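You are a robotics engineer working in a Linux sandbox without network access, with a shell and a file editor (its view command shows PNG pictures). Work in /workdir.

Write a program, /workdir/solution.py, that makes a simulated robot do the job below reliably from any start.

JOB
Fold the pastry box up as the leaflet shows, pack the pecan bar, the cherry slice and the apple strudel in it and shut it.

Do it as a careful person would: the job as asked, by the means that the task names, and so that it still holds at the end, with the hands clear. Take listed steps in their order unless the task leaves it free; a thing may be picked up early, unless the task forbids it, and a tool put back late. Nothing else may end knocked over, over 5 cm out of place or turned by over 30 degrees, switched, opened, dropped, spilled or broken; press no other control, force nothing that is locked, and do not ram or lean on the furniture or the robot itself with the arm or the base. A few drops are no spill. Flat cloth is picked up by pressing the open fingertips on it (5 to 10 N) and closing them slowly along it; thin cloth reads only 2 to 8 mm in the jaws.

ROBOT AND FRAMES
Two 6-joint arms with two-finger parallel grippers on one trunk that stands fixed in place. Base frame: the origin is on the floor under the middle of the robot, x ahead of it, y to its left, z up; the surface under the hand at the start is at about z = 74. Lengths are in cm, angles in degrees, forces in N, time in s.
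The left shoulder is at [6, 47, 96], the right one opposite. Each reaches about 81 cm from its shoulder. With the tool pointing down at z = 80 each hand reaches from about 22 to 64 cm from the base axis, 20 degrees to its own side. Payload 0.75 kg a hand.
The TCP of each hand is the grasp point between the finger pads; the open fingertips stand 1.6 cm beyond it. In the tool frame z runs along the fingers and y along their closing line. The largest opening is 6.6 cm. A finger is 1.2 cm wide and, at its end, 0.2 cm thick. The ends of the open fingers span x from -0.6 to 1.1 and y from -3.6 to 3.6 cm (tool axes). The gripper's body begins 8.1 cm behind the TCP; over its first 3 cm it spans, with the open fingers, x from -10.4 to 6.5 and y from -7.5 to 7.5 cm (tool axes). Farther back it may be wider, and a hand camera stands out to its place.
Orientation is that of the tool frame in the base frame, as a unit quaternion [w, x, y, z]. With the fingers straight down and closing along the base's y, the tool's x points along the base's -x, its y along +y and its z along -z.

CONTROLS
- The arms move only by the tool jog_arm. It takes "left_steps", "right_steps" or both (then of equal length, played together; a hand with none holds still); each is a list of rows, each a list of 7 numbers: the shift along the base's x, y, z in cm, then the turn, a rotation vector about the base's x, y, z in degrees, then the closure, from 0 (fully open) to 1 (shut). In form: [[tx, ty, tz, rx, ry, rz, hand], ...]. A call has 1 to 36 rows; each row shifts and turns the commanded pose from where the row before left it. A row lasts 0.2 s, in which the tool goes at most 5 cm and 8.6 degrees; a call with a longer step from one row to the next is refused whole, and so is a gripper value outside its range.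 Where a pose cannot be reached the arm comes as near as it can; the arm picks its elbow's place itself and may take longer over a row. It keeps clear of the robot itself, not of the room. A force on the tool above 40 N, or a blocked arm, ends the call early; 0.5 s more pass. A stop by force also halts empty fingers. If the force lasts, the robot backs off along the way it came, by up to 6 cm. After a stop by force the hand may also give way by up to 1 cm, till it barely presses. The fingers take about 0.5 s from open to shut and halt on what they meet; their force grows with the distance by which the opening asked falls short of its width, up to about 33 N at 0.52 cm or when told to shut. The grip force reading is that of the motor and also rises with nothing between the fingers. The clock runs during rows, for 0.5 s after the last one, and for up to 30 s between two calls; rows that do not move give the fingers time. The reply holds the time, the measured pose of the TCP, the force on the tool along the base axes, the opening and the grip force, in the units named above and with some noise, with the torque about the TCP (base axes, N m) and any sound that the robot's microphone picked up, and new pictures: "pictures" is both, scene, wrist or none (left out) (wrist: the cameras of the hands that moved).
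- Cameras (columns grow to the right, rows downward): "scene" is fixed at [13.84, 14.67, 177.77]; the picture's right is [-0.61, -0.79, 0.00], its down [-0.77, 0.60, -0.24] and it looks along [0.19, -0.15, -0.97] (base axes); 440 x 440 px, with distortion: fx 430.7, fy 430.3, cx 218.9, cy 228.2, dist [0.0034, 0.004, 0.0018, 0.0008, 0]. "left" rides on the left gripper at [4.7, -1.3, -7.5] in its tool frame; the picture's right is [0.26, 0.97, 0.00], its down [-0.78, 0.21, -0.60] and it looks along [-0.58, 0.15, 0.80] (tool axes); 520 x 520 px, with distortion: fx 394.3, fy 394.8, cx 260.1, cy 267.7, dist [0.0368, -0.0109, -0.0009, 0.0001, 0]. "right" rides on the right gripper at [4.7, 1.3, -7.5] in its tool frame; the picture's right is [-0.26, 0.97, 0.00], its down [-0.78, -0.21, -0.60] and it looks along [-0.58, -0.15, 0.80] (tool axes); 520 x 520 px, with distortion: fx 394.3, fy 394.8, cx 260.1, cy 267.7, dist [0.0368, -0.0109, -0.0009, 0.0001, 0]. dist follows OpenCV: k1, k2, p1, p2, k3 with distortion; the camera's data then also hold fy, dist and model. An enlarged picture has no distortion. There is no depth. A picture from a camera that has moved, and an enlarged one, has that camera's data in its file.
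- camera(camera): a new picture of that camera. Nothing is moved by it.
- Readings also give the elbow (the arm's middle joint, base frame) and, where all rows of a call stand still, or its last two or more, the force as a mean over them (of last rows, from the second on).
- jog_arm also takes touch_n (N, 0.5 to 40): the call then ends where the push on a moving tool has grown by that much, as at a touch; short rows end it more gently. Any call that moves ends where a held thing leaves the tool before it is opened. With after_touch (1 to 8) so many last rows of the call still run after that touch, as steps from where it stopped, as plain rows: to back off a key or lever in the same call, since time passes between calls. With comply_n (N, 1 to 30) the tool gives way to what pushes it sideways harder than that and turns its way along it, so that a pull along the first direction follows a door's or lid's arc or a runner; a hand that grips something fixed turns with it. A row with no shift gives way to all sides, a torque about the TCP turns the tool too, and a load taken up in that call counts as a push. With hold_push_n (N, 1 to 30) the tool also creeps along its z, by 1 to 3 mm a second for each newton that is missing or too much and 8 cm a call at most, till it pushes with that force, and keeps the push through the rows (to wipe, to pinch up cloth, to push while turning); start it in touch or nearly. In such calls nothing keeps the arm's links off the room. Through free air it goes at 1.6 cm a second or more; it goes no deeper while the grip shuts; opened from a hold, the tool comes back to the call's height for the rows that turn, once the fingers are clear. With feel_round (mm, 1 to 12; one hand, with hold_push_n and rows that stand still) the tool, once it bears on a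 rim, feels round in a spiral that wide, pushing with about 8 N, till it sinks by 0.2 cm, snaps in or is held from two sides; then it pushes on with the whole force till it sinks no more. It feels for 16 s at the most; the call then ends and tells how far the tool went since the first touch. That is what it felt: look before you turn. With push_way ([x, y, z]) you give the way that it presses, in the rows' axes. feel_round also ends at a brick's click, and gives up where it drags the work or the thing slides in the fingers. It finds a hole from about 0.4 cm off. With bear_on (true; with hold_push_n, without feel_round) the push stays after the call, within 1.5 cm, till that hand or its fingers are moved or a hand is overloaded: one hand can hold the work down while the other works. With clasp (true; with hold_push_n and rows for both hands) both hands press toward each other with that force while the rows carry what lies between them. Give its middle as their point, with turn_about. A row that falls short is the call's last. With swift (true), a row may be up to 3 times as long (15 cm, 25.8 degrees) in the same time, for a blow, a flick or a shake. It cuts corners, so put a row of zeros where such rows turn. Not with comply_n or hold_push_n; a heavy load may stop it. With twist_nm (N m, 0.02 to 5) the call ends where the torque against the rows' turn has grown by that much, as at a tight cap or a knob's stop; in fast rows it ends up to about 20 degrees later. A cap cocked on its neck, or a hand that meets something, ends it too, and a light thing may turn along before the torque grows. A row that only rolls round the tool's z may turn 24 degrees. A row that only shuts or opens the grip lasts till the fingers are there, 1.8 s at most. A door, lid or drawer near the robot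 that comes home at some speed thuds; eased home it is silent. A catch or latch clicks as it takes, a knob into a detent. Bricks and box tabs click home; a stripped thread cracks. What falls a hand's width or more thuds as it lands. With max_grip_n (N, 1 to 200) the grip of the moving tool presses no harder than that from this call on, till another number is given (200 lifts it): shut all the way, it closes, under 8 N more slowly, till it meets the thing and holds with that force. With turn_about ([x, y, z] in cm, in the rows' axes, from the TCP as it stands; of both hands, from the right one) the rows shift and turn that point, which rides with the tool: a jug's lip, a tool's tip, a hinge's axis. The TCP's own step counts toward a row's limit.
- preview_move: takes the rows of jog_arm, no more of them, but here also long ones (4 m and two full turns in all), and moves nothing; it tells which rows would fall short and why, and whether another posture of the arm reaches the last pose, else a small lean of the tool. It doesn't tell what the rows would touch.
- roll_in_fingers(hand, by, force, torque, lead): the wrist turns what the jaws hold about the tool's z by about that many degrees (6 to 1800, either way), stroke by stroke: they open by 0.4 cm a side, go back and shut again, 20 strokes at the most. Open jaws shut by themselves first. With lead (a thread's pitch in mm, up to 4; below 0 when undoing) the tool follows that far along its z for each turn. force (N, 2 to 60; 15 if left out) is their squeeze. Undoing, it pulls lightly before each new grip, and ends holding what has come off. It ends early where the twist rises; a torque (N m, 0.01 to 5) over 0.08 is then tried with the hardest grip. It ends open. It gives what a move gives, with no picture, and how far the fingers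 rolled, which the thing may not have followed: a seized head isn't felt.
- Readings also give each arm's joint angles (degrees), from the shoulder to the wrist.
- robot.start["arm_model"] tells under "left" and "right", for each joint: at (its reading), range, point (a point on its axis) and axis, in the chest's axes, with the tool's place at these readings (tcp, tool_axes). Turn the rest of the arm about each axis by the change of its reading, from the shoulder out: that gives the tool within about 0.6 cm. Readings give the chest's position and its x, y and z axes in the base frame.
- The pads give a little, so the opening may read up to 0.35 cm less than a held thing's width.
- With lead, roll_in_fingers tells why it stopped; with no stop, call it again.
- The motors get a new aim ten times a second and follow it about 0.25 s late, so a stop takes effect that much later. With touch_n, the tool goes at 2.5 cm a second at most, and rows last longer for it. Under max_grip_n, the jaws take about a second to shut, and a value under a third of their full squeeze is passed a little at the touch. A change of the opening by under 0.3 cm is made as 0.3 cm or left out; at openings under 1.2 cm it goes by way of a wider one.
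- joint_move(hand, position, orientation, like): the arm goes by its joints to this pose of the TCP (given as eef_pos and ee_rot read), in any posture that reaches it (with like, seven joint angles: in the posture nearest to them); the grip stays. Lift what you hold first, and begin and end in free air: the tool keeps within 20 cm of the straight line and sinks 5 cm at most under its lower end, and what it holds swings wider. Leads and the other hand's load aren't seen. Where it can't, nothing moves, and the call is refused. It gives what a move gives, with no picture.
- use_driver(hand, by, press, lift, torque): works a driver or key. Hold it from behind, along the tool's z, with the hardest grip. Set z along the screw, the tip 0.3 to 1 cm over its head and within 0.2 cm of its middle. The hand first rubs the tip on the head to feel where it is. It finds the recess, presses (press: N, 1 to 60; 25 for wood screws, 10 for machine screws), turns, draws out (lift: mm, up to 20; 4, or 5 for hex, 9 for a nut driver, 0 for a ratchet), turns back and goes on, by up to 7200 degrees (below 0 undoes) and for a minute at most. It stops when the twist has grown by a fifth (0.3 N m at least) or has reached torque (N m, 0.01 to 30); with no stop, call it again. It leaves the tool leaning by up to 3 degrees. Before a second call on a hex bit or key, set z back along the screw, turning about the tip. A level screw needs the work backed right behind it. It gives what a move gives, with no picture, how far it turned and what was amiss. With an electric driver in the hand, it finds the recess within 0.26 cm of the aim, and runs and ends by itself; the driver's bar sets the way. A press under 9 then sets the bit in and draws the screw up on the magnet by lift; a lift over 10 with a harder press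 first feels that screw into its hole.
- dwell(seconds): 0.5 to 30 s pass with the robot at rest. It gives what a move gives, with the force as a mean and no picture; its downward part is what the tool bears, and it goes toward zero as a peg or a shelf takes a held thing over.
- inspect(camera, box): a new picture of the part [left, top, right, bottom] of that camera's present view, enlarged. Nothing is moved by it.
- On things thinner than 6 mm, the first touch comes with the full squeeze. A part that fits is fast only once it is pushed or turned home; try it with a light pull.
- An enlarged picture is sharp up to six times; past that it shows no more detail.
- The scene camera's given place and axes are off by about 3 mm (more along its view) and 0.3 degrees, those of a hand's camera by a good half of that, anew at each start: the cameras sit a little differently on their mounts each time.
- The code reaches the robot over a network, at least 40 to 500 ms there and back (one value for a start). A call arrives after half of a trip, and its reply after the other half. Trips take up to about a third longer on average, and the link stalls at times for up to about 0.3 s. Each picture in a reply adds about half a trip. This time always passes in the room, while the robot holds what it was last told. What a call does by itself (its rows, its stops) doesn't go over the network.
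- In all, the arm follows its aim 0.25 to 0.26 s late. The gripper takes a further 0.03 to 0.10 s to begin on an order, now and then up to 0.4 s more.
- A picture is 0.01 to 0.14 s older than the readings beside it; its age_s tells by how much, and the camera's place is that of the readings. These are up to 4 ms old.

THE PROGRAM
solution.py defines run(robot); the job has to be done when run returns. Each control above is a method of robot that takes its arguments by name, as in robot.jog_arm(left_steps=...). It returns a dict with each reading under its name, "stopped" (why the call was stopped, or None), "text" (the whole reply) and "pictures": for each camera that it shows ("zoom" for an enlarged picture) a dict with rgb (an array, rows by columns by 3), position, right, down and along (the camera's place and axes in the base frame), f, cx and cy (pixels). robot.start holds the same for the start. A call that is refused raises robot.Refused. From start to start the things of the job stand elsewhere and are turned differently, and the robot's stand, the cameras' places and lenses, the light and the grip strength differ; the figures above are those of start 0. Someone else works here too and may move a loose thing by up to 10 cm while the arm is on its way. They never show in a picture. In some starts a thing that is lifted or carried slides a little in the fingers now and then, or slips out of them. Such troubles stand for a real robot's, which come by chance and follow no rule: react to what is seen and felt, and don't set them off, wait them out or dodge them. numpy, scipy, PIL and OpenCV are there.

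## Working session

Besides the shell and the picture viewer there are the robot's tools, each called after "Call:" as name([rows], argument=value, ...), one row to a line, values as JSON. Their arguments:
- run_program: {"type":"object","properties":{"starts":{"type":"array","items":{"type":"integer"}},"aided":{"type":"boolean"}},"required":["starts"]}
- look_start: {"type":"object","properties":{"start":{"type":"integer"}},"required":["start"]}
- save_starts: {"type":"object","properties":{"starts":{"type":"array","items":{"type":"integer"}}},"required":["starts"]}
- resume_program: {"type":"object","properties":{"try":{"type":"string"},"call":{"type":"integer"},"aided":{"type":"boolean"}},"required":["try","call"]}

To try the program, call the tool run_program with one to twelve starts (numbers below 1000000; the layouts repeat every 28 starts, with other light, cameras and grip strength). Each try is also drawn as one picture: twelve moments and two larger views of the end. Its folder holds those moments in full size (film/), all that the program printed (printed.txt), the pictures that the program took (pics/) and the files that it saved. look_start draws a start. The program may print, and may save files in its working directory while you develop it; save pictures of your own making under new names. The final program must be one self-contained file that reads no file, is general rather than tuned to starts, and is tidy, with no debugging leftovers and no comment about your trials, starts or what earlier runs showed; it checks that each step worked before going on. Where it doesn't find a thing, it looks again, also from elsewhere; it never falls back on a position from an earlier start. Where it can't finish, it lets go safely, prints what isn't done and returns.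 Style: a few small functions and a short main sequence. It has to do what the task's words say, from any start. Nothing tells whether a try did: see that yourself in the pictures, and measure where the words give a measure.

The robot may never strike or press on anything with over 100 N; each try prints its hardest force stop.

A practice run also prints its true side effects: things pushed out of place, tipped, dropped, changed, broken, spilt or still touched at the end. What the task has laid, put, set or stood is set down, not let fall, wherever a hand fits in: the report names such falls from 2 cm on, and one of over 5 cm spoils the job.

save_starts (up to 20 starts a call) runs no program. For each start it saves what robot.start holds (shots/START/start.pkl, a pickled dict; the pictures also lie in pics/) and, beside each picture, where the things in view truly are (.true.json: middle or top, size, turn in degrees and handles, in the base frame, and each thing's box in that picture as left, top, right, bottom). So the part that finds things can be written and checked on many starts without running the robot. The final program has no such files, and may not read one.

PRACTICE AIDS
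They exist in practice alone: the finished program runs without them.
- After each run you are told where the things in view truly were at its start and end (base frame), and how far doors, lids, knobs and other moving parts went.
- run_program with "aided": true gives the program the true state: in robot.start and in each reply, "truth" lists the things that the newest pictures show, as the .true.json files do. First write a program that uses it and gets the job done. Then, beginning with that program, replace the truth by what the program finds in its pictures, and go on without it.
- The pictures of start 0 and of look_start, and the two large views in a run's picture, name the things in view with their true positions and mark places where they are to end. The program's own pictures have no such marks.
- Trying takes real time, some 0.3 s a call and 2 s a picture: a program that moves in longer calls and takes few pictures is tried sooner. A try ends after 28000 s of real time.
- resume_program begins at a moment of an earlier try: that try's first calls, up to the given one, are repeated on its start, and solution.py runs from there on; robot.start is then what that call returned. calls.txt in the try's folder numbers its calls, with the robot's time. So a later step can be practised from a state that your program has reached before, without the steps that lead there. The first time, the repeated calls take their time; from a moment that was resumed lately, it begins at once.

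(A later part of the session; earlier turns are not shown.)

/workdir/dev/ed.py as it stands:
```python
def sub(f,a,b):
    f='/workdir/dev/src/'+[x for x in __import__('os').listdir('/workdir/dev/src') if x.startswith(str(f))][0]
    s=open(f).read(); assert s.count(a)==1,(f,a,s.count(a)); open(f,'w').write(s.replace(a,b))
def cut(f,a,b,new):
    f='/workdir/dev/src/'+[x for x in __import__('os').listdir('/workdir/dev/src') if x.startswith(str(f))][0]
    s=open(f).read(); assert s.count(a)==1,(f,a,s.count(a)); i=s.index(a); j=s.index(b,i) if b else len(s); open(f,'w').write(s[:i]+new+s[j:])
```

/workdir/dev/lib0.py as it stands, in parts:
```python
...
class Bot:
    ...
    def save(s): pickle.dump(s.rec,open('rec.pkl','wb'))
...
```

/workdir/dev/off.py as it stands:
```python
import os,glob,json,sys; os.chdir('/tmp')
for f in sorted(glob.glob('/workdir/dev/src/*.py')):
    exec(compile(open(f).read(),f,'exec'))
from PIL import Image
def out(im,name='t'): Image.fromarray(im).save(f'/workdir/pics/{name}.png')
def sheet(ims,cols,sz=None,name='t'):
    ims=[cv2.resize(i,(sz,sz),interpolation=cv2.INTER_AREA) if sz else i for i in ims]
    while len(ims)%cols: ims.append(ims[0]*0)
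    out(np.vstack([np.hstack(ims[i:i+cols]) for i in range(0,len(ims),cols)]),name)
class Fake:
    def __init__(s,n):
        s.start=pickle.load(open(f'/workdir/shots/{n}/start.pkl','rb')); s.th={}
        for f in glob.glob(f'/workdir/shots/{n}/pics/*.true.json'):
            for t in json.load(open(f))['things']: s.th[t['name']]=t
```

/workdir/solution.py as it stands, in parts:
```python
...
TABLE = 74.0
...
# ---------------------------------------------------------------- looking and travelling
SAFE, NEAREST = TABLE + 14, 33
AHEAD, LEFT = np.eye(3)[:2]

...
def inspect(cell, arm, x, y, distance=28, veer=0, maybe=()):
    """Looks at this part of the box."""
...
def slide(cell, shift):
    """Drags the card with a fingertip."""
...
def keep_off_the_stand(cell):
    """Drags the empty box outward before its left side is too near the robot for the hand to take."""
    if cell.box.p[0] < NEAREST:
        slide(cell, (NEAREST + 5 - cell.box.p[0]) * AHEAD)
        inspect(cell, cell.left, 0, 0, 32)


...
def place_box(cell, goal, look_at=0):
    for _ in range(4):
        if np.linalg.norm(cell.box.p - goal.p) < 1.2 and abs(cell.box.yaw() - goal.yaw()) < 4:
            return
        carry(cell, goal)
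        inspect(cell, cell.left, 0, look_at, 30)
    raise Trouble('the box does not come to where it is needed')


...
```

```bash
cd /workdir/dev; python3 - <<'E'
from ed import *
sub(40,'''    if cell.box.p[0] < NEAREST:
        slide(cell, (NEAREST + 5 - cell.box.p[0]) * AHEAD)
        inspect(cell, cell.left, 0, 0, 32)
''','''    for _ in range(4):
        if cell.box.p[0] > NEAREST:
            return
        slide(cell, 5 * AHEAD)
        inspect(cell, cell.left, 0, 0, 32)
''')
sub(40,'SAFE, NEAREST = TABLE + 14, 33\n','SAFE, NEAREST = TABLE + 14, 34\n')
E
timeout 500 python3 dry.py 0 1 13 2>&1 | tail -8 | cut -c1-200; python3 fin.py && cp /workdir/solution.py final_122.py && rm -rf src_122 && cp -r src src_122; diff final_120.py final_122.py
```

```text
0 (39,14.5,-11|5.5) (39,10.0,0|7.6) (41,4.0,0|4.3)  
1 (39,16.0,-11|3.7) (39,10.0,0|5.2) (41,4.5,-1|2.7)  
13 (39,19.5,-11|1.8) (39,11.5,0|0.8) (41,9.0,-10|2.3) lee:creaseright wing=3.7 lee:fold_earinner=5.0 
undefined []
unused []
dev words []
1734 lines; longest 129
760c760
< SAFE = TABLE + 14
---
> SAFE, NEAREST = TABLE + 14, 34
910c910
<     """Drags the flat blank with a fingertip."""
---
>     """Drags the card with a fingertip."""
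919a920,928
> def keep_off_the_stand(cell):
>     """Drags the empty box outward before its left side is too near the robot for the hand to take."""
>     for _ in range(4):
>         if cell.box.p[0] > NEAREST:
>             return
>         slide(cell, 5 * AHEAD)
>         inspect(cell, cell.left, 0, 0, 32)
> 
> 
1101a1111
>         keep_off_the_stand(cell)
```

Call:
run_program(starts=[160,161,162,163,164,165,166,167,168,169,170,181])

```text
start 160: the program ran to its end; ended at 2001 s after 1200 calls; force stops 1, the hardest at 40 N; side effects: none; picture: runs/122_start160/film.png
truly, at the start (base frame, cm): pastry box middle [44.8, 4.4, 74.1], turned -11.0 degrees; pecan bar middle [35.9, -41.4, 75.6], turned 113.0 degrees; pastry box inside top [44.8, 4.6, 74.3], turned -11.0 degrees; cherry slice middle [32.9, -34.6, 75.5], turned 113.0 degrees; apple strudel middle [30.0, -27.8, 75.8], turned 111.0 degrees; baking tray middle [32.9, -34.6, 74.5], turned 114.0 degrees; pastry box left side middle [34.3, 6.4, 74.1], turned to 0.0 degrees (shut 90.0, open 0.0); pastry box left front ear middle [32.2, -4.9, 74.1], turned to -0.0 degrees (shut 90.0, open 0.0); pastry box left back ear middle [36.4, 17.3, 74.1], turned to 0.0 degrees (shut 90.0, open 0.0); pastry box front wall middle [42.8, -6.6, 74.1], turned to -0.0 degrees (shut 90.0, open 0.0); pastry box wall top middle [42.3, -9.1, 74.1], turned to -0.0 degrees (shut 90.0, open 0.0); pastry box inner wall middle [41.8, -11.6, 74.1], turned to -0.0 degrees (shut 90.0, open 0.0); pastry box back wall middle [46.9, 15.4, 74.1], turned to -0.0 degrees (shut 90.0, open 0.0); pastry box right side middle [55.3, 2.5, 74.1], turned to 0.0 degrees (shut 90.0, open 0.0); pastry box left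 lid wing middle [39.4, 27.9, 74.1], turned to 0.0 degrees (shut 90.0, open 0.0); pastry box right front ear middle [53.2, -8.8, 74.1], turned to -0.0 degrees (shut 90.0, open 0.0)
truly, at the end (base frame, cm): pastry box inside top [37.8, 2.9, 74.3], turned 5.0 degrees; baking tray middle [32.9, -34.6, 74.5], turned 114.0 degrees; pastry box back wall middle [37.1, 11.6, 76.4], turned to 90.7 degrees (shut 90.0, open 0.0); pastry box wall top middle [38.5, -5.8, 78.7], turned to 83.8 degrees (shut 90.0, open 0.0); pastry box front wall middle [38.6, -6.1, 76.4], turned to 89.4 degrees (shut 90.0, open 0.0); pastry box inner wall middle [38.5, -5.4, 76.5], turned to 95.3 degrees (shut 90.0, open 0.0); pastry box lid flap middle [38.5, -4.9, 76.2], turned to 93.7 degrees (shut 90.0, open 0.0); pastry box lid middle [37.8, 3.2, 78.3], turned to 91.6 degrees (shut 90.0, open 0.0); pastry box left lid wing middle [29.8, 2.3, 76.6], turned to 87.6 degrees (shut 90.0, open 0.0); pastry box left side middle [29.5, 2.1, 76.4], turned to 89.5 degrees (shut 90.0, open 0.0); pastry box right lid wing middle [45.8, 3.6, 76.6], turned to 87.6 degrees (shut 90.0, open 0.0); pastry box right side middle [46.3, 3.4, 76.4], turned to 89.5 degrees (shut 90.0, open 0.0)
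truly, parts that move: pastry box left side turns from 90 (shut) to 0 (open) degrees: 0 at the start, 0 to 130.2 on the way, 89.5 at the end; pastry box left front ear turns from 90 (shut) to 0 (open) degrees: -0 at the start, -0 to 172 on the way, 89.6 at the end; pastry box left back ear turns from 90 (shut) to 0 (open) degrees: 0 at the start, 0 to 172 on the way, 93.5 at the end; pastry box front wall turns from 90 (shut) to 0 (open) degrees: -0 at the start, -0.1 to 92.6 on the way, 89.4 at the end; pastry box wall top turns from 90 (shut) to 0 (open) degrees: -0 at the start, -0 to 85.4 on the way, 83.8 at the end; pastry box inner wall turns from 90 (shut) to 0 (open) degrees: -0 at the start, -0.2 to 122.1 on the way, 95.3 at the end; pastry box back wall turns from 90 (shut) to 0 (open) degrees: -0 at the start, -1.4 to 90.9 on the way, 90.7 at the end; pastry box right side turns from 90 (shut) to 0 (open) degrees: 0 at the start, 0 to 134.3 on the way, 89.5 at the end
The box is folded, packed and shut.

start 161: the program ran to its end; ended at 1754 s after 888 calls; force stops 1, the hardest at 47 N; side effects: none; picture: runs/122_start161/film.png
truly, at the start (base frame, cm): pastry box middle [50.7, 11.6, 74.1], turned -6.0 degrees; pecan bar middle [51.5, -17.6, 75.6], turned -127.0 degrees; pastry box inside top [50.8, 11.8, 74.3], turned -6.0 degrees; cherry slice middle [47.1, -23.5, 75.5], turned -127.0 degrees; apple strudel middle [42.7, -29.5, 75.8], turned -129.0 degrees; pastry box left side middle [40.1, 12.8, 74.1], turned to 0.0 degrees (shut 90.0, open 0.0); pastry box left front ear middle [38.9, 1.4, 74.1], turned to -0.0 degrees (shut 90.0, open 0.0); pastry box left back ear middle [41.4, 23.8, 74.1], turned to 0.0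 degrees (shut 90.0, open 0.0); pastry box front wall middle [49.5, 0.5, 74.1], turned to -0.0 degrees (shut 90.0, open 0.0); pastry box wall top middle [49.3, -2.1, 74.1], turned to -0.0 degrees (shut 90.0, open 0.0); pastry box back wall middle [51.9, 22.7, 74.1], turned to -0.0 degrees (shut 90.0, open 0.0); pastry box inner wall middle [49.0, -4.6, 74.1], turned to -0.0 degrees (shut 90.0, open 0.0); baking tray middle [47.1, -23.5, 74.5], turned -126.0 degrees; pastry box left lid wing middle [43.5, 34.7, 74.1], turned to 0.0 degrees (shut 90.0, open 0.0); pastry box right side middle [61.3, 10.5, 74.1], turned to 0.0 degrees (shut 90.0, open 0.0); pastry box right front ear middle [60.1, -0.9, 74.1], turned to -0.0 degrees (shut 90.0, open 0.0)
truly, at the end (base frame, cm): pastry box middle [41.7, 2.2, 74.1], turned -1.0 degrees; pastry box inside top [41.7, 2.4, 74.3], turned -1.0 degrees; baking tray middle [47.1, -23.5, 74.5], turned -126.0 degrees; pastry box back wall middle [41.8, 11.1, 76.4], turned to 90.7 degrees (shut 90.0, open 0.0); pastry box wall top middle [41.6, -6.4, 78.7], turned to 86.8 degrees (shut 90.0, open 0.0); pastry box front wall middle [41.6, -6.7, 76.4], turned to 89.4 degrees (shut 90.0, open 0.0); pastry box inner wall middle [41.6, -6.0, 76.5], turned to 92.3 degrees (shut 90.0, open 0.0); pastry box lid flap middle [41.7, -5.5, 76.2], turned to 95.2 degrees (shut 90.0, open 0.0); pastry box left lid wing middle [33.7, 2.5, 76.6], turned to 87.6 degrees (shut 90.0, open 0.0); pastry box left side middle [33.3, 2.3, 76.4], turned to 89.6 degrees (shut 90.0, open 0.0); pastry box lid middle [41.7, 2.7, 78.3], turned to 91.6 degrees (shut 90.0, open 0.0); pastry box right lid wing middle [49.8, 2.3, 76.6], turned to 87.6 degrees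 (shut 90.0, open 0.0)
truly, parts that move: pastry box left side turns from 90 (shut) to 0 (open) degrees: 0 at the start, 0 to 133.2 on the way, 89.6 at the end; pastry box left front ear turns from 90 (shut) to 0 (open) degrees: -0 at the start, -1.3 to 172 on the way, 89.6 at the end; pastry box left back ear turns from 90 (shut) to 0 (open) degrees: 0 at the start, -1.3 to 172 on the way, 95.8 at the end; pastry box front wall turns from 90 (shut) to 0 (open) degrees: -0 at the start, -0.1 to 92.6 on the way, 89.4 at the end; pastry box wall top turns from 90 (shut) to 0 (open) degrees: -0 at the start, -0.1 to 88.1 on the way, 86.8 at the end; pastry box back wall turns from 90 (shut) to 0 (open) degrees: -0 at the start, -1.5 to 91 on the way, 90.7 at the end; pastry box inner wall turns from 90 (shut) to 0 (open) degrees: -0 at the start, -0 to 122.2 on the way, 92.3 at the end; pastry box left lid wing turns from 90 (shut) to 0 (open) degrees: 0 at the start, 0 to 154.3 on the way, 87.6 at the end
The box is folded, packed and shut.

start 162: the program ran to its end; ended at 1582 s after 879 calls; force stops 0; side effects: none; picture: runs/122_start162/film.png
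truly, at the start (base frame, cm): pastry box middle [46.6, 20.1, 74.1], turned 27.0 degrees; pecan bar middle [38.8, -19.6, 75.6], turned -16.0 degrees; pastry box inside top [46.5, 20.2, 74.3], turned 27.0 degrees; cherry slice middle [46.0, -21.5, 75.5], turned -16.0 degrees; apple strudel middle [53.1, -23.5, 75.8], turned -18.0 degrees; pastry box left side middle [37.1, 15.2, 74.1], turned to 0.0 degrees (shut 90.0, open 0.0); pastry box left front ear middle [42.4, 5.0, 74.1], turned to -0.0 degrees (shut 90.0, open 0.0); baking tray middle [46.0, -21.5, 74.5], turned -15.0 degrees; pastry box front wall middle [51.7, 10.2, 74.1], turned to -0.0 degrees (shut 90.0, open 0.0); pastry box left back ear middle [32.0, 25.1, 74.1], turned to 0.0 degrees (shut 90.0, open 0.0); pastry box wall top middle [52.9, 7.9, 74.1], turned to -0.0 degrees (shut 90.0, open 0.0); pastry box inner wall middle [54.1, 5.6, 74.1], turned to -0.0 degrees (shut 90.0, open 0.0); pastry box back wall middle [41.4, 30.0, 74.1], turned to -0.0 degrees (shut 90.0, open 0.0); pastry box right side middle [56.0, 25.0, 74.1], turned to 0.0 degrees (shut 90.0, open 0.0); pastry box right front ear middle [61.3, 14.8, 74.1], turned to -0.0 degrees (shut 90.0, open 0.0); pastry box left lid wing middle [27.8, 35.3, 74.1], turned to 0.0 degrees (shut 90.0, open 0.0)
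truly, at the end (base frame, cm): pastry box middle [42.5, 2.2, 74.1], turned -2.0 degrees; pastry box inside top [42.5, 2.4, 74.3], turned -2.0 degrees; baking tray middle [46.0, -21.5, 74.5], turned -15.0 degrees; pastry box left back ear middle [36.9, 10.7, 76.4], turned to 97.2 degrees (shut 90.0, open 0.0); pastry box back wall middle [42.9, 11.1, 76.4], turned to 90.8 degrees (shut 90.0, open 0.0); pastry box wall top middle [42.2, -6.4, 78.7], turned to 85.3 degrees (shut 90.0, open 0.0); pastry box front wall middle [42.2, -6.7, 76.4], turned to 89.4 degrees (shut 90.0, open 0.0); pastry box inner wall middle [42.2, -6.0, 76.5], turned to 93.7 degrees (shut 90.0, open 0.0); pastry box left lid wing middle [34.5, 2.7, 76.6], turned to 87.6 degrees (shut 90.0, open 0.0); pastry box left side middle [34.1, 2.5, 76.4], turned to 89.6 degrees (shut 90.0, open 0.0); pastry box lid middle [42.5, 2.7, 78.3], turned to 91.5 degrees (shut 90.0, open 0.0)
truly, parts that move: pastry box left side turns from 90 (shut) to 0 (open) degrees: 0 at the start, 0 to 136 on the way, 89.6 at the end; pastry box left front ear turns from 90 (shut) to 0 (open) degrees: -0 at the start, -3.1 to 172 on the way, 89.6 at the end; pastry box front wall turns from 90 (shut) to 0 (open) degrees: -0 at the start, -0.1 to 90.6 on the way, 89.4 at the end; pastry box left back ear turns from 90 (shut) to 0 (open) degrees: 0 at the start, -3.1 to 172 on the way, 97.2 at the end; pastry box wall top turns from 90 (shut) to 0 (open) degrees: -0 at the start, -0.1 to 86.3 on the way, 85.3 at the end; pastry box inner wall turns from 90 (shut) to 0 (open) degrees: -0 at the start, -0.1 to 121.9 on the way, 93.7 at the end; pastry box back wall turns from 90 (shut) to 0 (open) degrees: -0 at the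 start, -1.4 to 91 on the way, 90.8 at the end; pastry box right side turns from 90 (shut) to 0 (open) degrees: 0 at the start, 0 to 131.7 on the way, 89.6 at the end
The box is folded, packed and shut.

start 163: the program ran to its end; ended at 1910 s after 956 calls; force stops 0; side effects: none; picture: runs/122_start163/film.png
truly, at the start (base frame, cm): pastry box middle [33.5, 3.5, 74.1], turned 16.0 degrees; pecan bar middle [41.9, -27.1, 75.6], turned -128.0 degrees; pastry box inside top [33.4, 3.7, 74.3], turned 16.0 degrees; cherry slice middle [37.4, -33.0, 75.5], turned -128.0 degrees; apple strudel middle [32.9, -38.9, 75.8], turned -130.0 degrees; pastry box left side middle [23.2, 0.5, 74.1], turned to 0.0 degrees (shut 90.0, open 0.0); pastry box left front ear middle [26.4, -10.5, 74.1], turned to -0.0 degrees (shut 90.0, open 0.0); pastry box front wall middle [36.6, -7.2, 74.1], turned to -0.0 degrees (shut 90.0, open 0.0); pastry box wall top middle [37.3, -9.7, 74.1], turned to -0.0 degrees (shut 90.0, open 0.0); pastry box inner wall middle [38.0, -12.2, 74.1], turned to -0.0 degrees (shut 90.0, open 0.0); pastry box left back ear middle [20.1, 11.2, 74.1], turned to 0.0 degrees (shut 90.0, open 0.0); pastry box back wall middle [30.3, 14.2, 74.1], turned to -0.0 degrees (shut 90.0, open 0.0); pastry box right side middle [43.7, 6.5, 74.1], turned to 0.0 degrees (shut 90.0, open 0.0); baking tray middle [37.4, -33.0, 74.5], turned -127.0 degrees; pastry box right front ear middle [46.9, -4.5, 74.1], turned to -0.0 degrees (shut 90.0, open 0.0); pastry box right back ear middle [40.6, 17.1, 74.1], turned to 0.0 degrees (shut 90.0, open 0.0)
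truly, at the end (base frame, cm): pastry box inside top [41.7, 3.3, 74.3], turned 7.0 degrees; baking tray middle [37.4, -33.0, 74.5], turned -127.0 degrees; pastry box back wall middle [40.6, 12.0, 76.4], turned to 90.6 degrees (shut 90.0, open 0.0); pastry box wall top middle [42.9, -5.4, 78.7], turned to 86.2 degrees (shut 90.0, open 0.0); pastry box front wall middle [42.9, -5.7, 76.4], turned to 89.4 degrees (shut 90.0, open 0.0); pastry box lid middle [41.7, 3.6, 78.3], turned to 91.6 degrees (shut 90.0, open 0.0); pastry box inner wall middle [42.8, -5.0, 76.5], turned to 92.9 degrees (shut 90.0, open 0.0); pastry box left lid wing middle [33.8, 2.3, 76.6], turned to 87.6 degrees (shut 90.0, open 0.0); pastry box lid flap middle [42.7, -4.5, 76.2], turned to 92.5 degrees (shut 90.0, open 0.0); pastry box left side middle [33.4, 2.1, 76.4], turned to 89.5 degrees (shut 90.0, open 0.0); pastry box right lid wing middle [49.7, 4.4, 76.6], turned to 87.6 degrees (shut 90.0, open 0.0); pastry box right side middle [50.1, 4.3, 76.4], turned to 89.5 degrees (shut 90.0, open 0.0)
truly, parts that move: pastry box left side turns from 90 (shut) to 0 (open) degrees: 0 at the start, 0 to 125.6 on the way, 89.5 at the end; pastry box left front ear turns from 90 (shut) to 0 (open) degrees: -0 at the start, -0 to 172 on the way, 89.6 at the end; pastry box front wall turns from 90 (shut) to 0 (open) degrees: -0 at the start, -0.1 to 94.6 on the way, 89.4 at the end; pastry box wall top turns from 90 (shut) to 0 (open) degrees: -0 at the start, -0 to 87.6 on the way, 86.2 at the end; pastry box inner wall turns from 90 (shut) to 0 (open) degrees: -0 at the start, -0 to 126.5 on the way, 92.9 at the end; pastry box left back ear turns from 90 (shut) to 0 (open) degrees: 0 at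 the start, 0 to 172 on the way, 94.2 at the end; pastry box back wall turns from 90 (shut) to 0 (open) degrees: -0 at the start, -1.7 to 91 on the way, 90.6 at the end; pastry box right side turns from 90 (shut) to 0 (open) degrees: 0 at the start, 0 to 131 on the way, 89.5 at the end
The box is folded, packed and shut.

start 164: the program ran to its end; ended at 1572 s after 846 calls; force stops 1, the hardest at 40 N; side effects: none; picture: runs/122_start164/film.png
truly, at the start (base frame, cm): pastry box middle [49.0, 17.8, 74.1], turned -20.0 degrees; pecan bar middle [51.2, -32.5, 75.6], turned 116.0 degrees; pastry box inside top [49.1, 18.0, 74.3], turned -20.0 degrees; cherry slice middle [47.9, -25.9, 75.5], turned 116.0 degrees; apple strudel middle [44.5, -19.3, 75.8], turned 114.0 degrees; pastry box left front ear middle [35.1, 10.7, 74.1], turned to -0.0 degrees (shut 90.0, open 0.0); pastry box front wall middle [45.2, 7.3, 74.1], turned to -0.0 degrees (shut 90.0, open 0.0); pastry box wall top middle [44.3, 4.9, 74.1], turned to -0.0 degrees (shut 90.0, open 0.0); pastry box left side middle [39.0, 21.4, 74.1], turned to 0.0 degrees (shut 90.0, open 0.0); pastry box inner wall middle [43.5, 2.5, 74.1], turned to -0.0 degrees (shut 90.0, open 0.0); pastry box right front ear middle [55.2, 3.4, 74.1], turned to -0.0 degrees (shut 90.0, open 0.0); pastry box left back ear middle [42.8, 31.9, 74.1], turned to 0.0 degrees (shut 90.0, open 0.0); pastry box right side middle [59.1, 14.2, 74.1], turned to 0.0 degrees (shut 90.0, open 0.0); pastry box back wall middle [52.8, 28.3, 74.1], turned to -0.0 degrees (shut 90.0, open 0.0); pastry box right back ear middle [62.8, 24.6, 74.1], turned to 0.0 degrees (shut 90.0, open 0.0); baking tray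 middle [47.9, -25.9, 74.5], turned 117.0 degrees
truly, at the end (base frame, cm): pastry box middle [41.7, 1.8, 74.1], turned 0.0 degrees; pastry box inside top [41.7, 2.0, 74.3], turned 0.0 degrees; baking tray middle [47.9, -25.9, 74.5], turned 117.0 degrees; pastry box back wall middle [41.8, 10.7, 76.4], turned to 90.8 degrees (shut 90.0, open 0.0); pastry box wall top middle [41.7, -6.8, 78.7], turned to 86.6 degrees (shut 90.0, open 0.0); pastry box front wall middle [41.7, -7.1, 76.4], turned to 89.4 degrees (shut 90.0, open 0.0); pastry box inner wall middle [41.7, -6.4, 76.5], turned to 92.5 degrees (shut 90.0, open 0.0); pastry box lid flap middle [41.7, -6.0, 76.2], turned to 91.7 degrees (shut 90.0, open 0.0); pastry box left lid wing middle [33.7, 2.0, 76.6], turned to 87.6 degrees (shut 90.0, open 0.0); pastry box left side middle [33.3, 1.8, 76.4], turned to 89.7 degrees (shut 90.0, open 0.0); pastry box lid middle [41.7, 2.2, 78.3], turned to 91.4 degrees (shut 90.0, open 0.0)
truly, parts that move: pastry box left front ear turns from 90 (shut) to 0 (open) degrees: -0 at the start, -0.1 to 172 on the way, 89.6 at the end; pastry box front wall turns from 90 (shut) to 0 (open) degrees: -0 at the start, -0.2 to 91.5 on the way, 89.4 at the end; pastry box wall top turns from 90 (shut) to 0 (open) degrees: -0 at the start, -0 to 87.6 on the way, 86.6 at the end; pastry box left side turns from 90 (shut) to 0 (open) degrees: 0 at the start, 0 to 133.6 on the way, 89.7 at the end; pastry box inner wall turns from 90 (shut) to 0 (open) degrees: -0 at the start, -0 to 122.1 on the way, 92.5 at the end; pastry box right front ear turns from 90 (shut) to 0 (open) degrees: -0 at the start, -1.5 to 172 on the way, 89.6 at the end; pastry box left back ear turns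 from 90 (shut) to 0 (open) degrees: 0 at the start, 0 to 172 on the way, 98.3 at the end; pastry box right side turns from 90 (shut) to 0 (open) degrees: 0 at the start, 0 to 135.1 on the way, 89.7 at the end
The box is folded, packed and shut.

start 165: the program ran to its end; ended at 1613 s after 949 calls; force stops 1, the hardest at 40 N; side effects: none; picture: runs/122_start165/film.png
truly, at the start (base frame, cm): pastry box middle [36.2, 15.9, 74.1], turned 14.0 degrees; pecan bar middle [50.7, -12.7, 75.6], turned -91.0 degrees; pastry box inside top [36.1, 16.0, 74.3], turned 14.0 degrees; cherry slice middle [50.7, -20.1, 75.5], turned -90.0 degrees; apple strudel middle [50.7, -27.5, 75.8], turned -93.0 degrees; baking tray middle [50.7, -20.1, 74.5], turned -90.0 degrees; pastry box left side middle [25.8, 13.3, 74.1], turned to 0.0 degrees (shut 90.0, open 0.0); pastry box left front ear middle [28.6, 2.2, 74.1], turned to -0.0 degrees (shut 90.0, open 0.0); pastry box inner wall middle [40.1, 0.0, 74.1], turned to -0.0 degrees (shut 90.0, open 0.0); pastry box left back ear middle [23.2, 24.1, 74.1], turned to 0.0 degrees (shut 90.0, open 0.0); pastry box front wall middle [38.9, 5.0, 74.1], turned to -0.0 degrees (shut 90.0, open 0.0); pastry box wall top middle [39.5, 2.5, 74.1], turned to -0.0 degrees (shut 90.0, open 0.0); pastry box back wall middle [33.5, 26.7, 74.1], turned to -0.0 degrees (shut 90.0, open 0.0); pastry box right side middle [46.5, 18.4, 74.1], turned to 0.0 degrees (shut 90.0, open 0.0); pastry box right front ear middle [49.3, 7.3, 74.1], turned to -0.0 degrees (shut 90.0, open 0.0); pastry box left lid wing middle [21.4, 35.0, 74.1], turned to 0.0 degrees (shut 90.0, open 0.0)
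truly, at the end (base frame, cm): pastry box inside top [40.7, 2.5, 74.3], turned 1.0 degrees; pastry box back wall middle [40.6, 11.2, 76.4], turned to 90.7 degrees (shut 90.0, open 0.0); baking tray middle [50.7, -20.1, 74.5], turned -90.0 degrees; pastry box wall top middle [40.8, -6.3, 78.7], turned to 85.1 degrees (shut 90.0, open 0.0); pastry box front wall middle [40.8, -6.6, 76.4], turned to 89.4 degrees (shut 90.0, open 0.0); pastry box inner wall middle [40.8, -5.9, 76.5], turned to 93.9 degrees (shut 90.0, open 0.0); pastry box left lid wing middle [32.7, 2.5, 76.6], turned to 87.6 degrees (shut 90.0, open 0.0); pastry box left side middle [32.3, 2.2, 76.4], turned to 89.5 degrees (shut 90.0, open 0.0); pastry box lid middle [40.7, 2.8, 78.3], turned to 91.6 degrees (shut 90.0, open 0.0)
truly, parts that move: pastry box left side turns from 90 (shut) to 0 (open) degrees: 0 at the start, 0 to 138.1 on the way, 89.5 at the end; pastry box left front ear turns from 90 (shut) to 0 (open) degrees: -0 at the start, -7.6 to 172 on the way, 89.6 at the end; pastry box inner wall turns from 90 (shut) to 0 (open) degrees: -0 at the start, -0.2 to 121.9 on the way, 93.9 at the end; pastry box left back ear turns from 90 (shut) to 0 (open) degrees: 0 at the start, -7.6 to 172 on the way, 94.2 at the end; pastry box front wall turns from 90 (shut) to 0 (open) degrees: -0 at the start, -0.1 to 91.9 on the way, 89.4 at the end; pastry box wall top turns from 90 (shut) to 0 (open) degrees: -0 at the start, -0.3 to 86.1 on the way, 85.1 at the end; pastry box back wall turns from 90 (shut) to 0 (open) degrees: -0 at the start, -1.6 to 91.2 on the way, 90.7 at the end; pastry box right side turns from 90 (shut) to 0 (open) degrees: 0 at the start, 0 to 134.8 on the way, 89.5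 at the end
The box is folded, packed and shut.

start 166: the program ran to its end; ended at 1871 s after 933 calls; force stops 0; side effects: none; picture: runs/122_start166/film.png
truly, at the start (base frame, cm): pastry box middle [46.4, 1.3, 74.1], turned 0.0 degrees; pecan bar middle [56.6, -30.7, 75.6], turned 162.0 degrees; pastry box inside top [46.4, 1.5, 74.3], turned 0.0 degrees; cherry slice middle [49.5, -28.5, 75.5], turned 162.0 degrees; apple strudel middle [42.4, -26.4, 75.8], turned 160.0 degrees; pastry box left side middle [35.7, 1.3, 74.1], turned to 0.0 degrees (shut 90.0, open 0.0); pastry box left back ear middle [35.8, 12.4, 74.1], turned to 0.0 degrees (shut 90.0, open 0.0); pastry box left front ear middle [35.8, -10.1, 74.1], turned to -0.0 degrees (shut 90.0, open 0.0); pastry box front wall middle [46.4, -9.8, 74.1], turned to -0.0 degrees (shut 90.0, open 0.0); pastry box back wall middle [46.4, 12.5, 74.1], turned to -0.0 degrees (shut 90.0, open 0.0); pastry box wall top middle [46.4, -12.4, 74.1], turned to -0.0 degrees (shut 90.0, open 0.0); pastry box inner wall middle [46.4, -15.0, 74.1], turned to -0.0 degrees (shut 90.0, open 0.0); pastry box right side middle [57.1, 1.3, 74.1], turned to 0.0 degrees (shut 90.0, open 0.0); pastry box left lid wing middle [36.7, 23.5, 74.1], turned to 0.0 degrees (shut 90.0, open 0.0); pastry box right back ear middle [57.0, 12.5, 74.1], turned to 0.0 degrees (shut 90.0, open 0.0); pastry box lid middle [46.4, 23.2, 74.1], turned to 0.0 degrees (shut 90.0, open 0.0)
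truly, at the end (base frame, cm): pastry box middle [41.9, 2.7, 74.1], turned 1.0 degrees; pastry box inside top [41.9, 2.9, 74.3], turned 1.0 degrees; baking tray middle [49.5, -28.5, 74.5], turned 163.0 degrees; pastry box back wall middle [41.8, 11.6, 76.4], turned to 90.7 degrees (shut 90.0, open 0.0); pastry box wall top middle [42.0, -5.9, 78.7], turned to 86.6 degrees (shut 90.0, open 0.0); pastry box front wall middle [42.0, -6.2, 76.4], turned to 89.4 degrees (shut 90.0, open 0.0); pastry box inner wall middle [42.0, -5.5, 76.5], turned to 92.4 degrees (shut 90.0, open 0.0); pastry box lid flap middle [42.0, -5.1, 76.2], turned to 93.4 degrees (shut 90.0, open 0.0); pastry box left lid wing middle [33.9, 2.8, 76.6], turned to 87.6 degrees (shut 90.0, open 0.0); pastry box left side middle [33.5, 2.6, 76.4], turned to 89.5 degrees (shut 90.0, open 0.0); pastry box lid middle [41.9, 3.1, 78.3], turned to 91.6 degrees (shut 90.0, open 0.0)
truly, parts that move: pastry box left side turns from 90 (shut) to 0 (open) degrees: 0 at the start, 0 to 133.7 on the way, 89.5 at the end; pastry box left back ear turns from 90 (shut) to 0 (open) degrees: 0 at the start, -1.3 to 172 on the way, 94.4 at the end; pastry box left front ear turns from 90 (shut) to 0 (open) degrees: -0 at the start, -1.3 to 172 on the way, 89.6 at the end; pastry box front wall turns from 90 (shut) to 0 (open) degrees: -0 at the start, -0.1 to 93.3 on the way, 89.4 at the end; pastry box back wall turns from 90 (shut) to 0 (open) degrees: -0 at the start, -1.5 to 91 on the way, 90.7 at the end; pastry box wall top turns from 90 (shut) to 0 (open) degrees: -0 at the start, -0 to 88.2 on the way, 86.6 at the end; pastry box inner wall turns from 90 (shut) to 0 (open) degrees: -0 at the start, -0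 to 122.3 on the way, 92.4 at the end; pastry box right side turns from 90 (shut) to 0 (open) degrees: 0 at the start, 0 to 133.3 on the way, 89.5 at the end
The box is folded, packed and shut.

start 167: the program ran to its end; ended at 1926 s after 1046 calls; force stops 7, the hardest at 44 N; side effects: none; picture: runs/122_start167/film.png
truly, at the start (base frame, cm): pastry box middle [30.4, 7.1, 74.1], turned -17.0 degrees; pecan bar middle [30.2, -38.1, 75.6], turned -23.0 degrees; pastry box inside top [30.4, 7.3, 74.3], turned -17.0 degrees; cherry slice middle [37.0, -41.0, 75.5], turned -23.0 degrees; apple strudel middle [43.8, -43.8, 75.8], turned -25.0 degrees; pastry box front wall middle [27.1, -3.6, 74.1], turned to -0.0 degrees (shut 90.0, open 0.0); pastry box wall top middle [26.4, -6.0, 74.1], turned to -0.0 degrees (shut 90.0, open 0.0); pastry box inner wall middle [25.7, -8.5, 74.1], turned to -0.0 degrees (shut 90.0, open 0.0); pastry box right front ear middle [37.3, -6.9, 74.1], turned to -0.0 degrees (shut 90.0, open 0.0); pastry box left front ear middle [16.9, -0.7, 74.1], turned to -0.0 degrees (shut 90.0, open 0.0); pastry box right side middle [40.6, 4.1, 74.1], turned to 0.0 degrees (shut 90.0, open 0.0); pastry box left side middle [20.2, 10.2, 74.1], turned to 0.0 degrees (shut 90.0, open 0.0); pastry box back wall middle [33.6, 17.8, 74.1], turned to -0.0 degrees (shut 90.0, open 0.0); baking tray middle [37.0, -41.0, 74.5], turned -23.0 degrees; pastry box right back ear middle [43.8, 14.7, 74.1], turned to 0.0 degrees (shut 90.0, open 0.0); pastry box left back ear middle [23.4, 20.9, 74.1], turned to 0.0 degrees (shut 90.0, open 0.0)
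truly, at the end (base frame, cm): pastry box middle [41.1, 1.6, 74.1], turned 1.0 degrees; pastry box inside top [41.1, 1.7, 74.3], turned 1.0 degrees; baking tray middle [37.0, -41.0, 74.5], turned -23.0 degrees; pastry box back wall middle [41.0, 10.4, 76.4], turned to 90.8 degrees (shut 90.0, open 0.0); pastry box wall top middle [41.3, -7.0, 78.7], turned to 85.6 degrees (shut 90.0, open 0.0); pastry box front wall middle [41.3, -7.4, 76.4], turned to 89.4 degrees (shut 90.0, open 0.0); pastry box inner wall middle [41.3, -6.7, 76.5], turned to 93.4 degrees (shut 90.0, open 0.0); pastry box left lid wing middle [33.1, 1.6, 76.6], turned to 87.6 degrees (shut 90.0, open 0.0); pastry box lid middle [41.1, 2.0, 78.3], turned to 91.4 degrees (shut 90.0, open 0.0); pastry box left side middle [32.7, 1.4, 76.4], turned to 89.7 degrees (shut 90.0, open 0.0); yellow t-shirt middle [51.0, 60.2, 76.2], its own corners (two of the hem, then the upper outer ends) [[53.3, 55.1, 74.3], [50.4, 60.6, 74.2], [57.2, 63.4, 74.1], [39.5, 55.8, 74.1]], the middle of its top edge [47.5, 64.7, 74.2], 22% lying open
truly, parts that move: pastry box front wall turns from 90 (shut) to 0 (open) degrees: -0 at the start, -0.1 to 93.1 on the way, 89.4 at the end; pastry box wall top turns from 90 (shut) to 0 (open) degrees: -0 at the start, -0.1 to 86.8 on the way, 85.6 at the end; pastry box inner wall turns from 90 (shut) to 0 (open) degrees: -0 at the start, -0 to 126.8 on the way, 93.4 at the end; pastry box right front ear turns from 90 (shut) to 0 (open) degrees: -0 at the start, -0.5 to 172 on the way, 89.6 at the end; pastry box left front ear turns from 90 (shut) to 0 (open) degrees: -0 at the start, -0.2 to 172 on the way, 89.6 at the end; pastry box right side turns from 90 (shut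) to 0 (open) degrees: 0 at the start, 0 to 134.4 on the way, 89.7 at the end; pastry box left side turns from 90 (shut) to 0 (open) degrees: 0 at the start, 0 to 130.2 on the way, 89.7 at the end; pastry box back wall turns from 90 (shut) to 0 (open) degrees: -0 at the start, -1.8 to 91.2 on the way, 90.8 at the end
The box is folded, packed and shut.

start 168: the program ran to its end; ended at 1597 s after 899 calls; force stops 0; side effects: none; picture: runs/122_start168/film.png
truly, at the start (base frame, cm): pastry box middle [35.0, 13.6, 74.1], turned 14.0 degrees; pecan bar middle [49.4, -17.7, 75.6], turned -166.0 degrees; pastry box inside top [35.0, 13.8, 74.3], turned 14.0 degrees; cherry slice middle [42.3, -19.5, 75.5], turned -166.0 degrees; apple strudel middle [35.1, -21.3, 75.8], turned -168.0 degrees; pastry box left side middle [24.7, 11.0, 74.1], turned to 0.0 degrees (shut 90.0, open 0.0); pastry box left front ear middle [27.5, -0.1, 74.1], turned to -0.0 degrees (shut 90.0, open 0.0); pastry box front wall middle [37.7, 2.8, 74.1], turned to -0.0 degrees (shut 90.0, open 0.0); baking tray middle [42.3, -19.5, 74.5], turned -166.0 degrees; pastry box wall top middle [38.4, 0.3, 74.1], turned to -0.0 degrees (shut 90.0, open 0.0); pastry box inner wall middle [39.0, -2.2, 74.1], turned to -0.0 degrees (shut 90.0, open 0.0); pastry box left back ear middle [22.0, 21.8, 74.1], turned to 0.0 degrees (shut 90.0, open 0.0); pastry box back wall middle [32.3, 24.4, 74.1], turned to -0.0 degrees (shut 90.0, open 0.0); pastry box right side middle [45.4, 16.2, 74.1], turned to 0.0 degrees (shut 90.0, open 0.0); pastry box right front ear middle [48.1, 5.1, 74.1], turned to -0.0 degrees (shut 90.0, open 0.0); pastry box right back ear middle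 [42.6, 27.0, 74.1], turned to 0.0 degrees (shut 90.0, open 0.0)
truly, at the end (base frame, cm): pastry box middle [42.0, 1.5, 74.1], turned -2.0 degrees; pastry box inside top [42.0, 1.7, 74.3], turned -2.0 degrees; baking tray middle [42.3, -19.5, 74.5], turned -166.0 degrees; pastry box back wall middle [42.3, 10.4, 76.4], turned to 90.7 degrees (shut 90.0, open 0.0); pastry box wall top middle [41.6, -7.1, 78.7], turned to 87.2 degrees (shut 90.0, open 0.0); pastry box front wall middle [41.6, -7.4, 76.4], turned to 89.4 degrees (shut 90.0, open 0.0); pastry box inner wall middle [41.6, -6.7, 76.5], turned to 91.9 degrees (shut 90.0, open 0.0); pastry box lid flap middle [41.6, -6.3, 76.2], turned to 91.0 degrees (shut 90.0, open 0.0); pastry box left lid wing middle [33.9, 2.0, 76.6], turned to 87.6 degrees (shut 90.0, open 0.0); pastry box left side middle [33.5, 1.8, 76.4], turned to 89.6 degrees (shut 90.0, open 0.0); pastry box lid middle [42.0, 1.9, 78.3], turned to 91.5 degrees (shut 90.0, open 0.0)
truly, parts that move: pastry box left side turns from 90 (shut) to 0 (open) degrees: 0 at the start, 0 to 127.1 on the way, 89.6 at the end; pastry box left front ear turns from 90 (shut) to 0 (open) degrees: -0 at the start, -0.8 to 172 on the way, 89.6 at the end; pastry box front wall turns from 90 (shut) to 0 (open) degrees: -0 at the start, -0.1 to 93.9 on the way, 89.4 at the end; pastry box wall top turns from 90 (shut) to 0 (open) degrees: -0 at the start, -0.2 to 88.2 on the way, 87.2 at the end; pastry box inner wall turns from 90 (shut) to 0 (open) degrees: -0 at the start, -0 to 127.3 on the way, 91.9 at the end; pastry box left back ear turns from 90 (shut) to 0 (open) degrees: 0 at the start, -0.8 to 172 on the way, 96.5 at the end; pastry box back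 wall turns from 90 (shut) to 0 (open) degrees: -0 at the start, -1.4 to 91.1 on the way, 90.7 at the end; pastry box right side turns from 90 (shut) to 0 (open) degrees: 0 at the start, 0 to 134.2 on the way, 89.6 at the end
The box is folded, packed and shut.

start 169: the program ran to its end; ended at 1738 s after 949 calls; force stops 0; side effects: none; picture: runs/122_start169/film.png
truly, at the start (base frame, cm): pastry box middle [47.7, 18.9, 74.1], turned 6.0 degrees; pecan bar middle [64.5, -15.1, 75.6], turned -179.0 degrees; pastry box inside top [47.7, 19.1, 74.3], turned 6.0 degrees; cherry slice middle [57.1, -15.3, 75.5], turned -179.0 degrees; apple strudel middle [49.7, -15.6, 75.8], turned 179.0 degrees; pastry box left side middle [37.1, 17.8, 74.1], turned to 0.0 degrees (shut 90.0, open 0.0); pastry box left front ear middle [38.3, 6.4, 74.1], turned to -0.0 degrees (shut 90.0, open 0.0); pastry box left back ear middle [36.0, 28.8, 74.1], turned to 0.0 degrees (shut 90.0, open 0.0); pastry box front wall middle [48.9, 7.8, 74.1], turned to -0.0 degrees (shut 90.0, open 0.0); pastry box wall top middle [49.1, 5.2, 74.1], turned to -0.0 degrees (shut 90.0, open 0.0); pastry box inner wall middle [49.4, 2.7, 74.1], turned to -0.0 degrees (shut 90.0, open 0.0); pastry box back wall middle [46.5, 30.0, 74.1], turned to -0.0 degrees (shut 90.0, open 0.0); baking tray middle [57.1, -15.3, 74.5], turned -178.0 degrees; pastry box left lid wing middle [35.7, 39.9, 74.1], turned to 0.0 degrees (shut 90.0, open 0.0); pastry box right side middle [58.3, 20.0, 74.1], turned to 0.0 degrees (shut 90.0, open 0.0); pastry box right front ear middle [59.5, 8.7, 74.1], turned to -0.0 degrees (shut 90.0, open 0.0)
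truly, at the end (base frame, cm): pastry box middle [41.1, 2.9, 74.1], turned -3.0 degrees; pastry box inside top [41.1, 3.1, 74.3], turned -3.0 degrees; pastry box back wall middle [41.7, 11.8, 76.4], turned to 90.7 degrees (shut 90.0, open 0.0); pastry box wall top middle [40.6, -5.7, 78.7], turned to 87.4 degrees (shut 90.0, open 0.0); pastry box left lid wing middle [33.1, 3.6, 76.6], turned to 87.6 degrees (shut 90.0, open 0.0); pastry box left side middle [32.7, 3.4, 76.4], turned to 89.5 degrees (shut 90.0, open 0.0); pastry box front wall middle [40.6, -6.0, 76.4], turned to 89.4 degrees (shut 90.0, open 0.0); pastry box lid middle [41.1, 3.4, 78.3], turned to 91.6 degrees (shut 90.0, open 0.0); pastry box inner wall middle [40.6, -5.3, 76.5], turned to 91.6 degrees (shut 90.0, open 0.0); baking tray middle [57.1, -15.3, 74.5], turned -178.0 degrees; pastry box right lid wing middle [49.1, 2.7, 76.6], turned to 87.6 degrees (shut 90.0, open 0.0); pastry box right side middle [49.5, 2.4, 76.4], turned to 89.5 degrees (shut 90.0, open 0.0)
truly, parts that move: pastry box left side turns from 90 (shut) to 0 (open) degrees: 0 at the start, 0 to 132.6 on the way, 89.5 at the end; pastry box left front ear turns from 90 (shut) to 0 (open) degrees: -0 at the start, -1.2 to 172 on the way, 89.6 at the end; pastry box left back ear turns from 90 (shut) to 0 (open) degrees: 0 at the start, -1.2 to 172 on the way, 94.1 at the end; pastry box front wall turns from 90 (shut) to 0 (open) degrees: -0 at the start, -0.1 to 91.3 on the way, 89.4 at the end; pastry box wall top turns from 90 (shut) to 0 (open) degrees: -0 at the start, -0 to 88.2 on the way, 87.4 at the end; pastry box inner wall turns from 90 (shut) to 0 (open) degrees: -0 at the start, -0 to 122.8 on the way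, 91.6 at the end; pastry box back wall turns from 90 (shut) to 0 (open) degrees: -0 at the start, -1.4 to 90.9 on the way, 90.7 at the end; pastry box left lid wing turns from 90 (shut) to 0 (open) degrees: 0 at the start, 0 to 155.1 on the way, 87.6 at the end
The box is folded, packed and shut.

start 170: the program ran to its end; ended at 1939 s after 900 calls; force stops 1, the hardest at 40 N; side effects: none; picture: runs/122_start170/film.png
truly, at the start (base frame, cm): pastry box middle [39.3, 11.8, 74.1], turned -11.0 degrees; pecan bar middle [43.8, -25.0, 75.6], turned 165.0 degrees; pastry box inside top [39.3, 11.9, 74.3], turned -11.0 degrees; cherry slice middle [36.6, -23.2, 75.5], turned 165.0 degrees; apple strudel middle [29.5, -21.4, 75.8], turned 163.0 degrees; baking tray middle [36.6, -23.2, 74.5], turned 166.0 degrees; pastry box left front ear middle [26.7, 2.6, 74.1], turned to -0.0 degrees (shut 90.0, open 0.0); pastry box left side middle [28.8, 13.8, 74.1], turned to 0.0 degrees (shut 90.0, open 0.0); pastry box front wall middle [37.2, 0.8, 74.1], turned to -0.0 degrees (shut 90.0, open 0.0); pastry box wall top middle [36.7, -1.7, 74.1], turned to -0.0 degrees (shut 90.0, open 0.0); pastry box inner wall middle [36.2, -4.2, 74.1], turned to -0.0 degrees (shut 90.0, open 0.0); pastry box left back ear middle [31.0, 24.7, 74.1], turned to 0.0 degrees (shut 90.0, open 0.0); pastry box right front ear middle [47.6, -1.5, 74.1], turned to -0.0 degrees (shut 90.0, open 0.0); pastry box back wall middle [41.4, 22.7, 74.1], turned to -0.0 degrees (shut 90.0, open 0.0); pastry box right side middle [49.8, 9.7, 74.1], turned to 0.0 degrees (shut 90.0, open 0.0); pastry box right back ear middle [51.9, 20.7, 74.1], turned to 0.0 degrees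 (shut 90.0, open 0.0)
truly, at the end (base frame, cm): pastry box inside top [38.9, 3.7, 74.3], turned 4.0 degrees; baking tray middle [36.6, -23.2, 74.5], turned 166.0 degrees; pastry box back wall middle [38.3, 12.4, 76.4], turned to 90.8 degrees (shut 90.0, open 0.0); pastry box wall top middle [39.4, -5.0, 78.7], turned to 87.0 degrees (shut 90.0, open 0.0); pastry box lid middle [38.9, 4.0, 78.3], turned to 91.5 degrees (shut 90.0, open 0.0); pastry box front wall middle [39.4, -5.4, 76.4], turned to 89.4 degrees (shut 90.0, open 0.0); pastry box left lid wing middle [30.9, 3.3, 76.6], turned to 87.6 degrees (shut 90.0, open 0.0); pastry box left side middle [30.5, 3.0, 76.4], turned to 89.6 degrees (shut 90.0, open 0.0); pastry box inner wall middle [39.4, -4.7, 76.5], turned to 92.1 degrees (shut 90.0, open 0.0); pastry box lid flap middle [39.4, -4.2, 76.2], turned to 94.6 degrees (shut 90.0, open 0.0); pastry box right lid wing middle [46.9, 4.3, 76.6], turned to 87.6 degrees (shut 90.0, open 0.0); pastry box right side middle [47.3, 4.1, 76.4], turned to 89.6 degrees (shut 90.0, open 0.0)
truly, parts that move: pastry box left front ear turns from 90 (shut) to 0 (open) degrees: -0 at the start, -0.1 to 172 on the way, 89.6 at the end; pastry box left side turns from 90 (shut) to 0 (open) degrees: 0 at the start, 0 to 134 on the way, 89.6 at the end; pastry box front wall turns from 90 (shut) to 0 (open) degrees: -0 at the start, -0.1 to 90.6 on the way, 89.4 at the end; pastry box wall top turns from 90 (shut) to 0 (open) degrees: -0 at the start, -0 to 88 on the way, 87 at the end; pastry box inner wall turns from 90 (shut) to 0 (open) degrees: -0 at the start, -0 to 132.8 on the way, 92.1 at the end; pastry box left back ear turns from 90 (shut) to 0 (open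) degrees: 0 at the start, 0 to 172 on the way, 97.7 at the end; pastry box right front ear turns from 90 (shut) to 0 (open) degrees: -0 at the start, -4.3 to 172 on the way, 89.6 at the end; pastry box back wall turns from 90 (shut) to 0 (open) degrees: -0 at the start, -1.5 to 91.1 on the way, 90.8 at the end
The box is folded, packed and shut.

start 181: the program ran to its end; ended at 1560 s after 908 calls; force stops 2, the hardest at 48 N; side effects: none; picture: runs/122_start181/film.png
truly, at the start (base frame, cm): pastry box middle [33.3, 20.6, 74.1], turned 25.0 degrees; pecan bar middle [36.5, -9.3, 75.6], turned -120.0 degrees; pastry box inside top [33.2, 20.8, 74.3], turned 25.0 degrees; cherry slice middle [32.9, -15.7, 75.5], turned -120.0 degrees; apple strudel middle [29.3, -22.2, 75.8], turned -122.0 degrees; baking tray middle [32.9, -15.7, 74.5], turned -119.0 degrees; pastry box front wall middle [38.1, 10.5, 74.1], turned to -0.0 degrees (shut 90.0, open 0.0); pastry box left front ear middle [28.6, 5.8, 74.1], turned to -0.0 degrees (shut 90.0, open 0.0); pastry box wall top middle [39.2, 8.2, 74.1], turned to -0.0 degrees (shut 90.0, open 0.0); pastry box left side middle [23.7, 16.1, 74.1], turned to 0.0 degrees (shut 90.0, open 0.0); pastry box inner wall middle [40.3, 5.9, 74.1], turned to -0.0 degrees (shut 90.0, open 0.0); pastry box right front ear middle [47.8, 14.9, 74.1], turned to -0.0 degrees (shut 90.0, open 0.0); pastry box right side middle [42.9, 25.2, 74.1], turned to 0.0 degrees (shut 90.0, open 0.0); pastry box back wall middle [28.5, 30.7, 74.1], turned to -0.0 degrees (shut 90.0, open 0.0); pastry box left back ear middle [18.9, 26.1, 74.1], turned to 0.0 degrees (shut 90.0, open 0.0); pastry box right back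 ear middle [38.2, 35.2, 74.1], turned to 0.0 degrees (shut 90.0, open 0.0)
truly, at the end (base frame, cm): pastry box inside top [40.6, 7.1, 74.3], turned -7.0 degrees; baking tray middle [32.9, -15.7, 74.5], turned -119.0 degrees; pastry box back wall middle [41.7, 15.8, 76.4], turned to 90.7 degrees (shut 90.0, open 0.0); pastry box left lid wing middle [32.7, 8.1, 76.6], turned to 87.6 degrees (shut 90.0, open 0.0); pastry box left side middle [32.3, 7.9, 76.4], turned to 89.5 degrees (shut 90.0, open 0.0); pastry box lid middle [40.7, 7.4, 78.3], turned to 91.5 degrees (shut 90.0, open 0.0); pastry box wall top middle [39.6, -1.6, 78.7], turned to 88.6 degrees (shut 90.0, open 0.0); pastry box front wall middle [39.6, -1.9, 76.4], turned to 89.3 degrees (shut 90.0, open 0.0); pastry box inner wall middle [39.7, -1.2, 76.5], turned to 90.5 degrees (shut 90.0, open 0.0); pastry box right lid wing middle [48.6, 6.2, 76.6], turned to 87.6 degrees (shut 90.0, open 0.0); pastry box right side middle [49.0, 6.0, 76.4], turned to 89.5 degrees (shut 90.0, open 0.0)
truly, parts that move: pastry box front wall turns from 90 (shut) to 0 (open) degrees: -0 at the start, -0.1 to 90.7 on the way, 89.3 at the end; pastry box left front ear turns from 90 (shut) to 0 (open) degrees: -0 at the start, -3.7 to 172 on the way, 89.6 at the end; pastry box wall top turns from 90 (shut) to 0 (open) degrees: -0 at the start, -0 to 90.1 on the way, 88.6 at the end; pastry box left side turns from 90 (shut) to 0 (open) degrees: 0 at the start, 0 to 136.3 on the way, 89.5 at the end; pastry box inner wall turns from 90 (shut) to 0 (open) degrees: -0 at the start, -0.1 to 129.3 on the way, 90.5 at the end; pastry box right front ear turns from 90 (shut) to 0 (open) degrees: -0 at the start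, -0.6 to 172 on the way, 89.6 at the end; pastry box right side turns from 90 (shut) to 0 (open) degrees: 0 at the start, 0 to 134.4 on the way, 89.5 at the end; pastry box back wall turns from 90 (shut) to 0 (open) degrees: -0 at the start, -1.5 to 90.9 on the way, 90.7 at the end
The box is folded, packed and shut.
```

```bash
cd /workdir; cmp solution.py dev/final_122.py && cmp solution.py runs/122_start181/solution.py && echo "same file as tried"; grep -nE '^import|^from|open\(|pickle|truth|#dev' solution.py; python3 - <<'E'
from PIL import Image, ImageDraw
import glob
ss=[160,161,162,163,164,165,166,167,168,169,170,181]
W=400
im=Image.new('RGB',(W*4,W*3))
for i,s in enumerate(ss):
    c=Image.open(sorted(glob.glob(f'runs/122_start{s}/film/*'))[-1]).convert('RGB').crop((120,0,520,400))
    ImageDraw.Draw(c).text((4,4),str(s),fill=(255,255,0))
    im.paste(c,((i%4)*W,(i//4)*W))
im.save('pics/ends122.png')
# right-hand pictures from the end of packing, and the last one of the try
W=260
im=Image.new('RGB',(W*8,W*6))
for i,s in enumerate(ss):
    fs=sorted(glob.glob(f'runs/122_start{s}/pics/*_right.png'),key=lambda f:int(f.split('/')[-1].split('_')[0]))
    for j,f in enumerate(fs[-4:]):
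        c=Image.open(f).convert('RGB').resize((W,W)); ImageDraw.Draw(c).text((4,4),f'{s} '+f.split('/')[-1],fill=(255,255,0))
        im.paste(c,(((i%2)*4+j)*W,(i//2)*W))
im.save('pics/packed122.png')
E
```

```text
same file as tried
6:import contextlib
7:import copy
8:import re
10:import cv2
11:import numpy as np
12:from scipy.spatial.transform import Rotation
```

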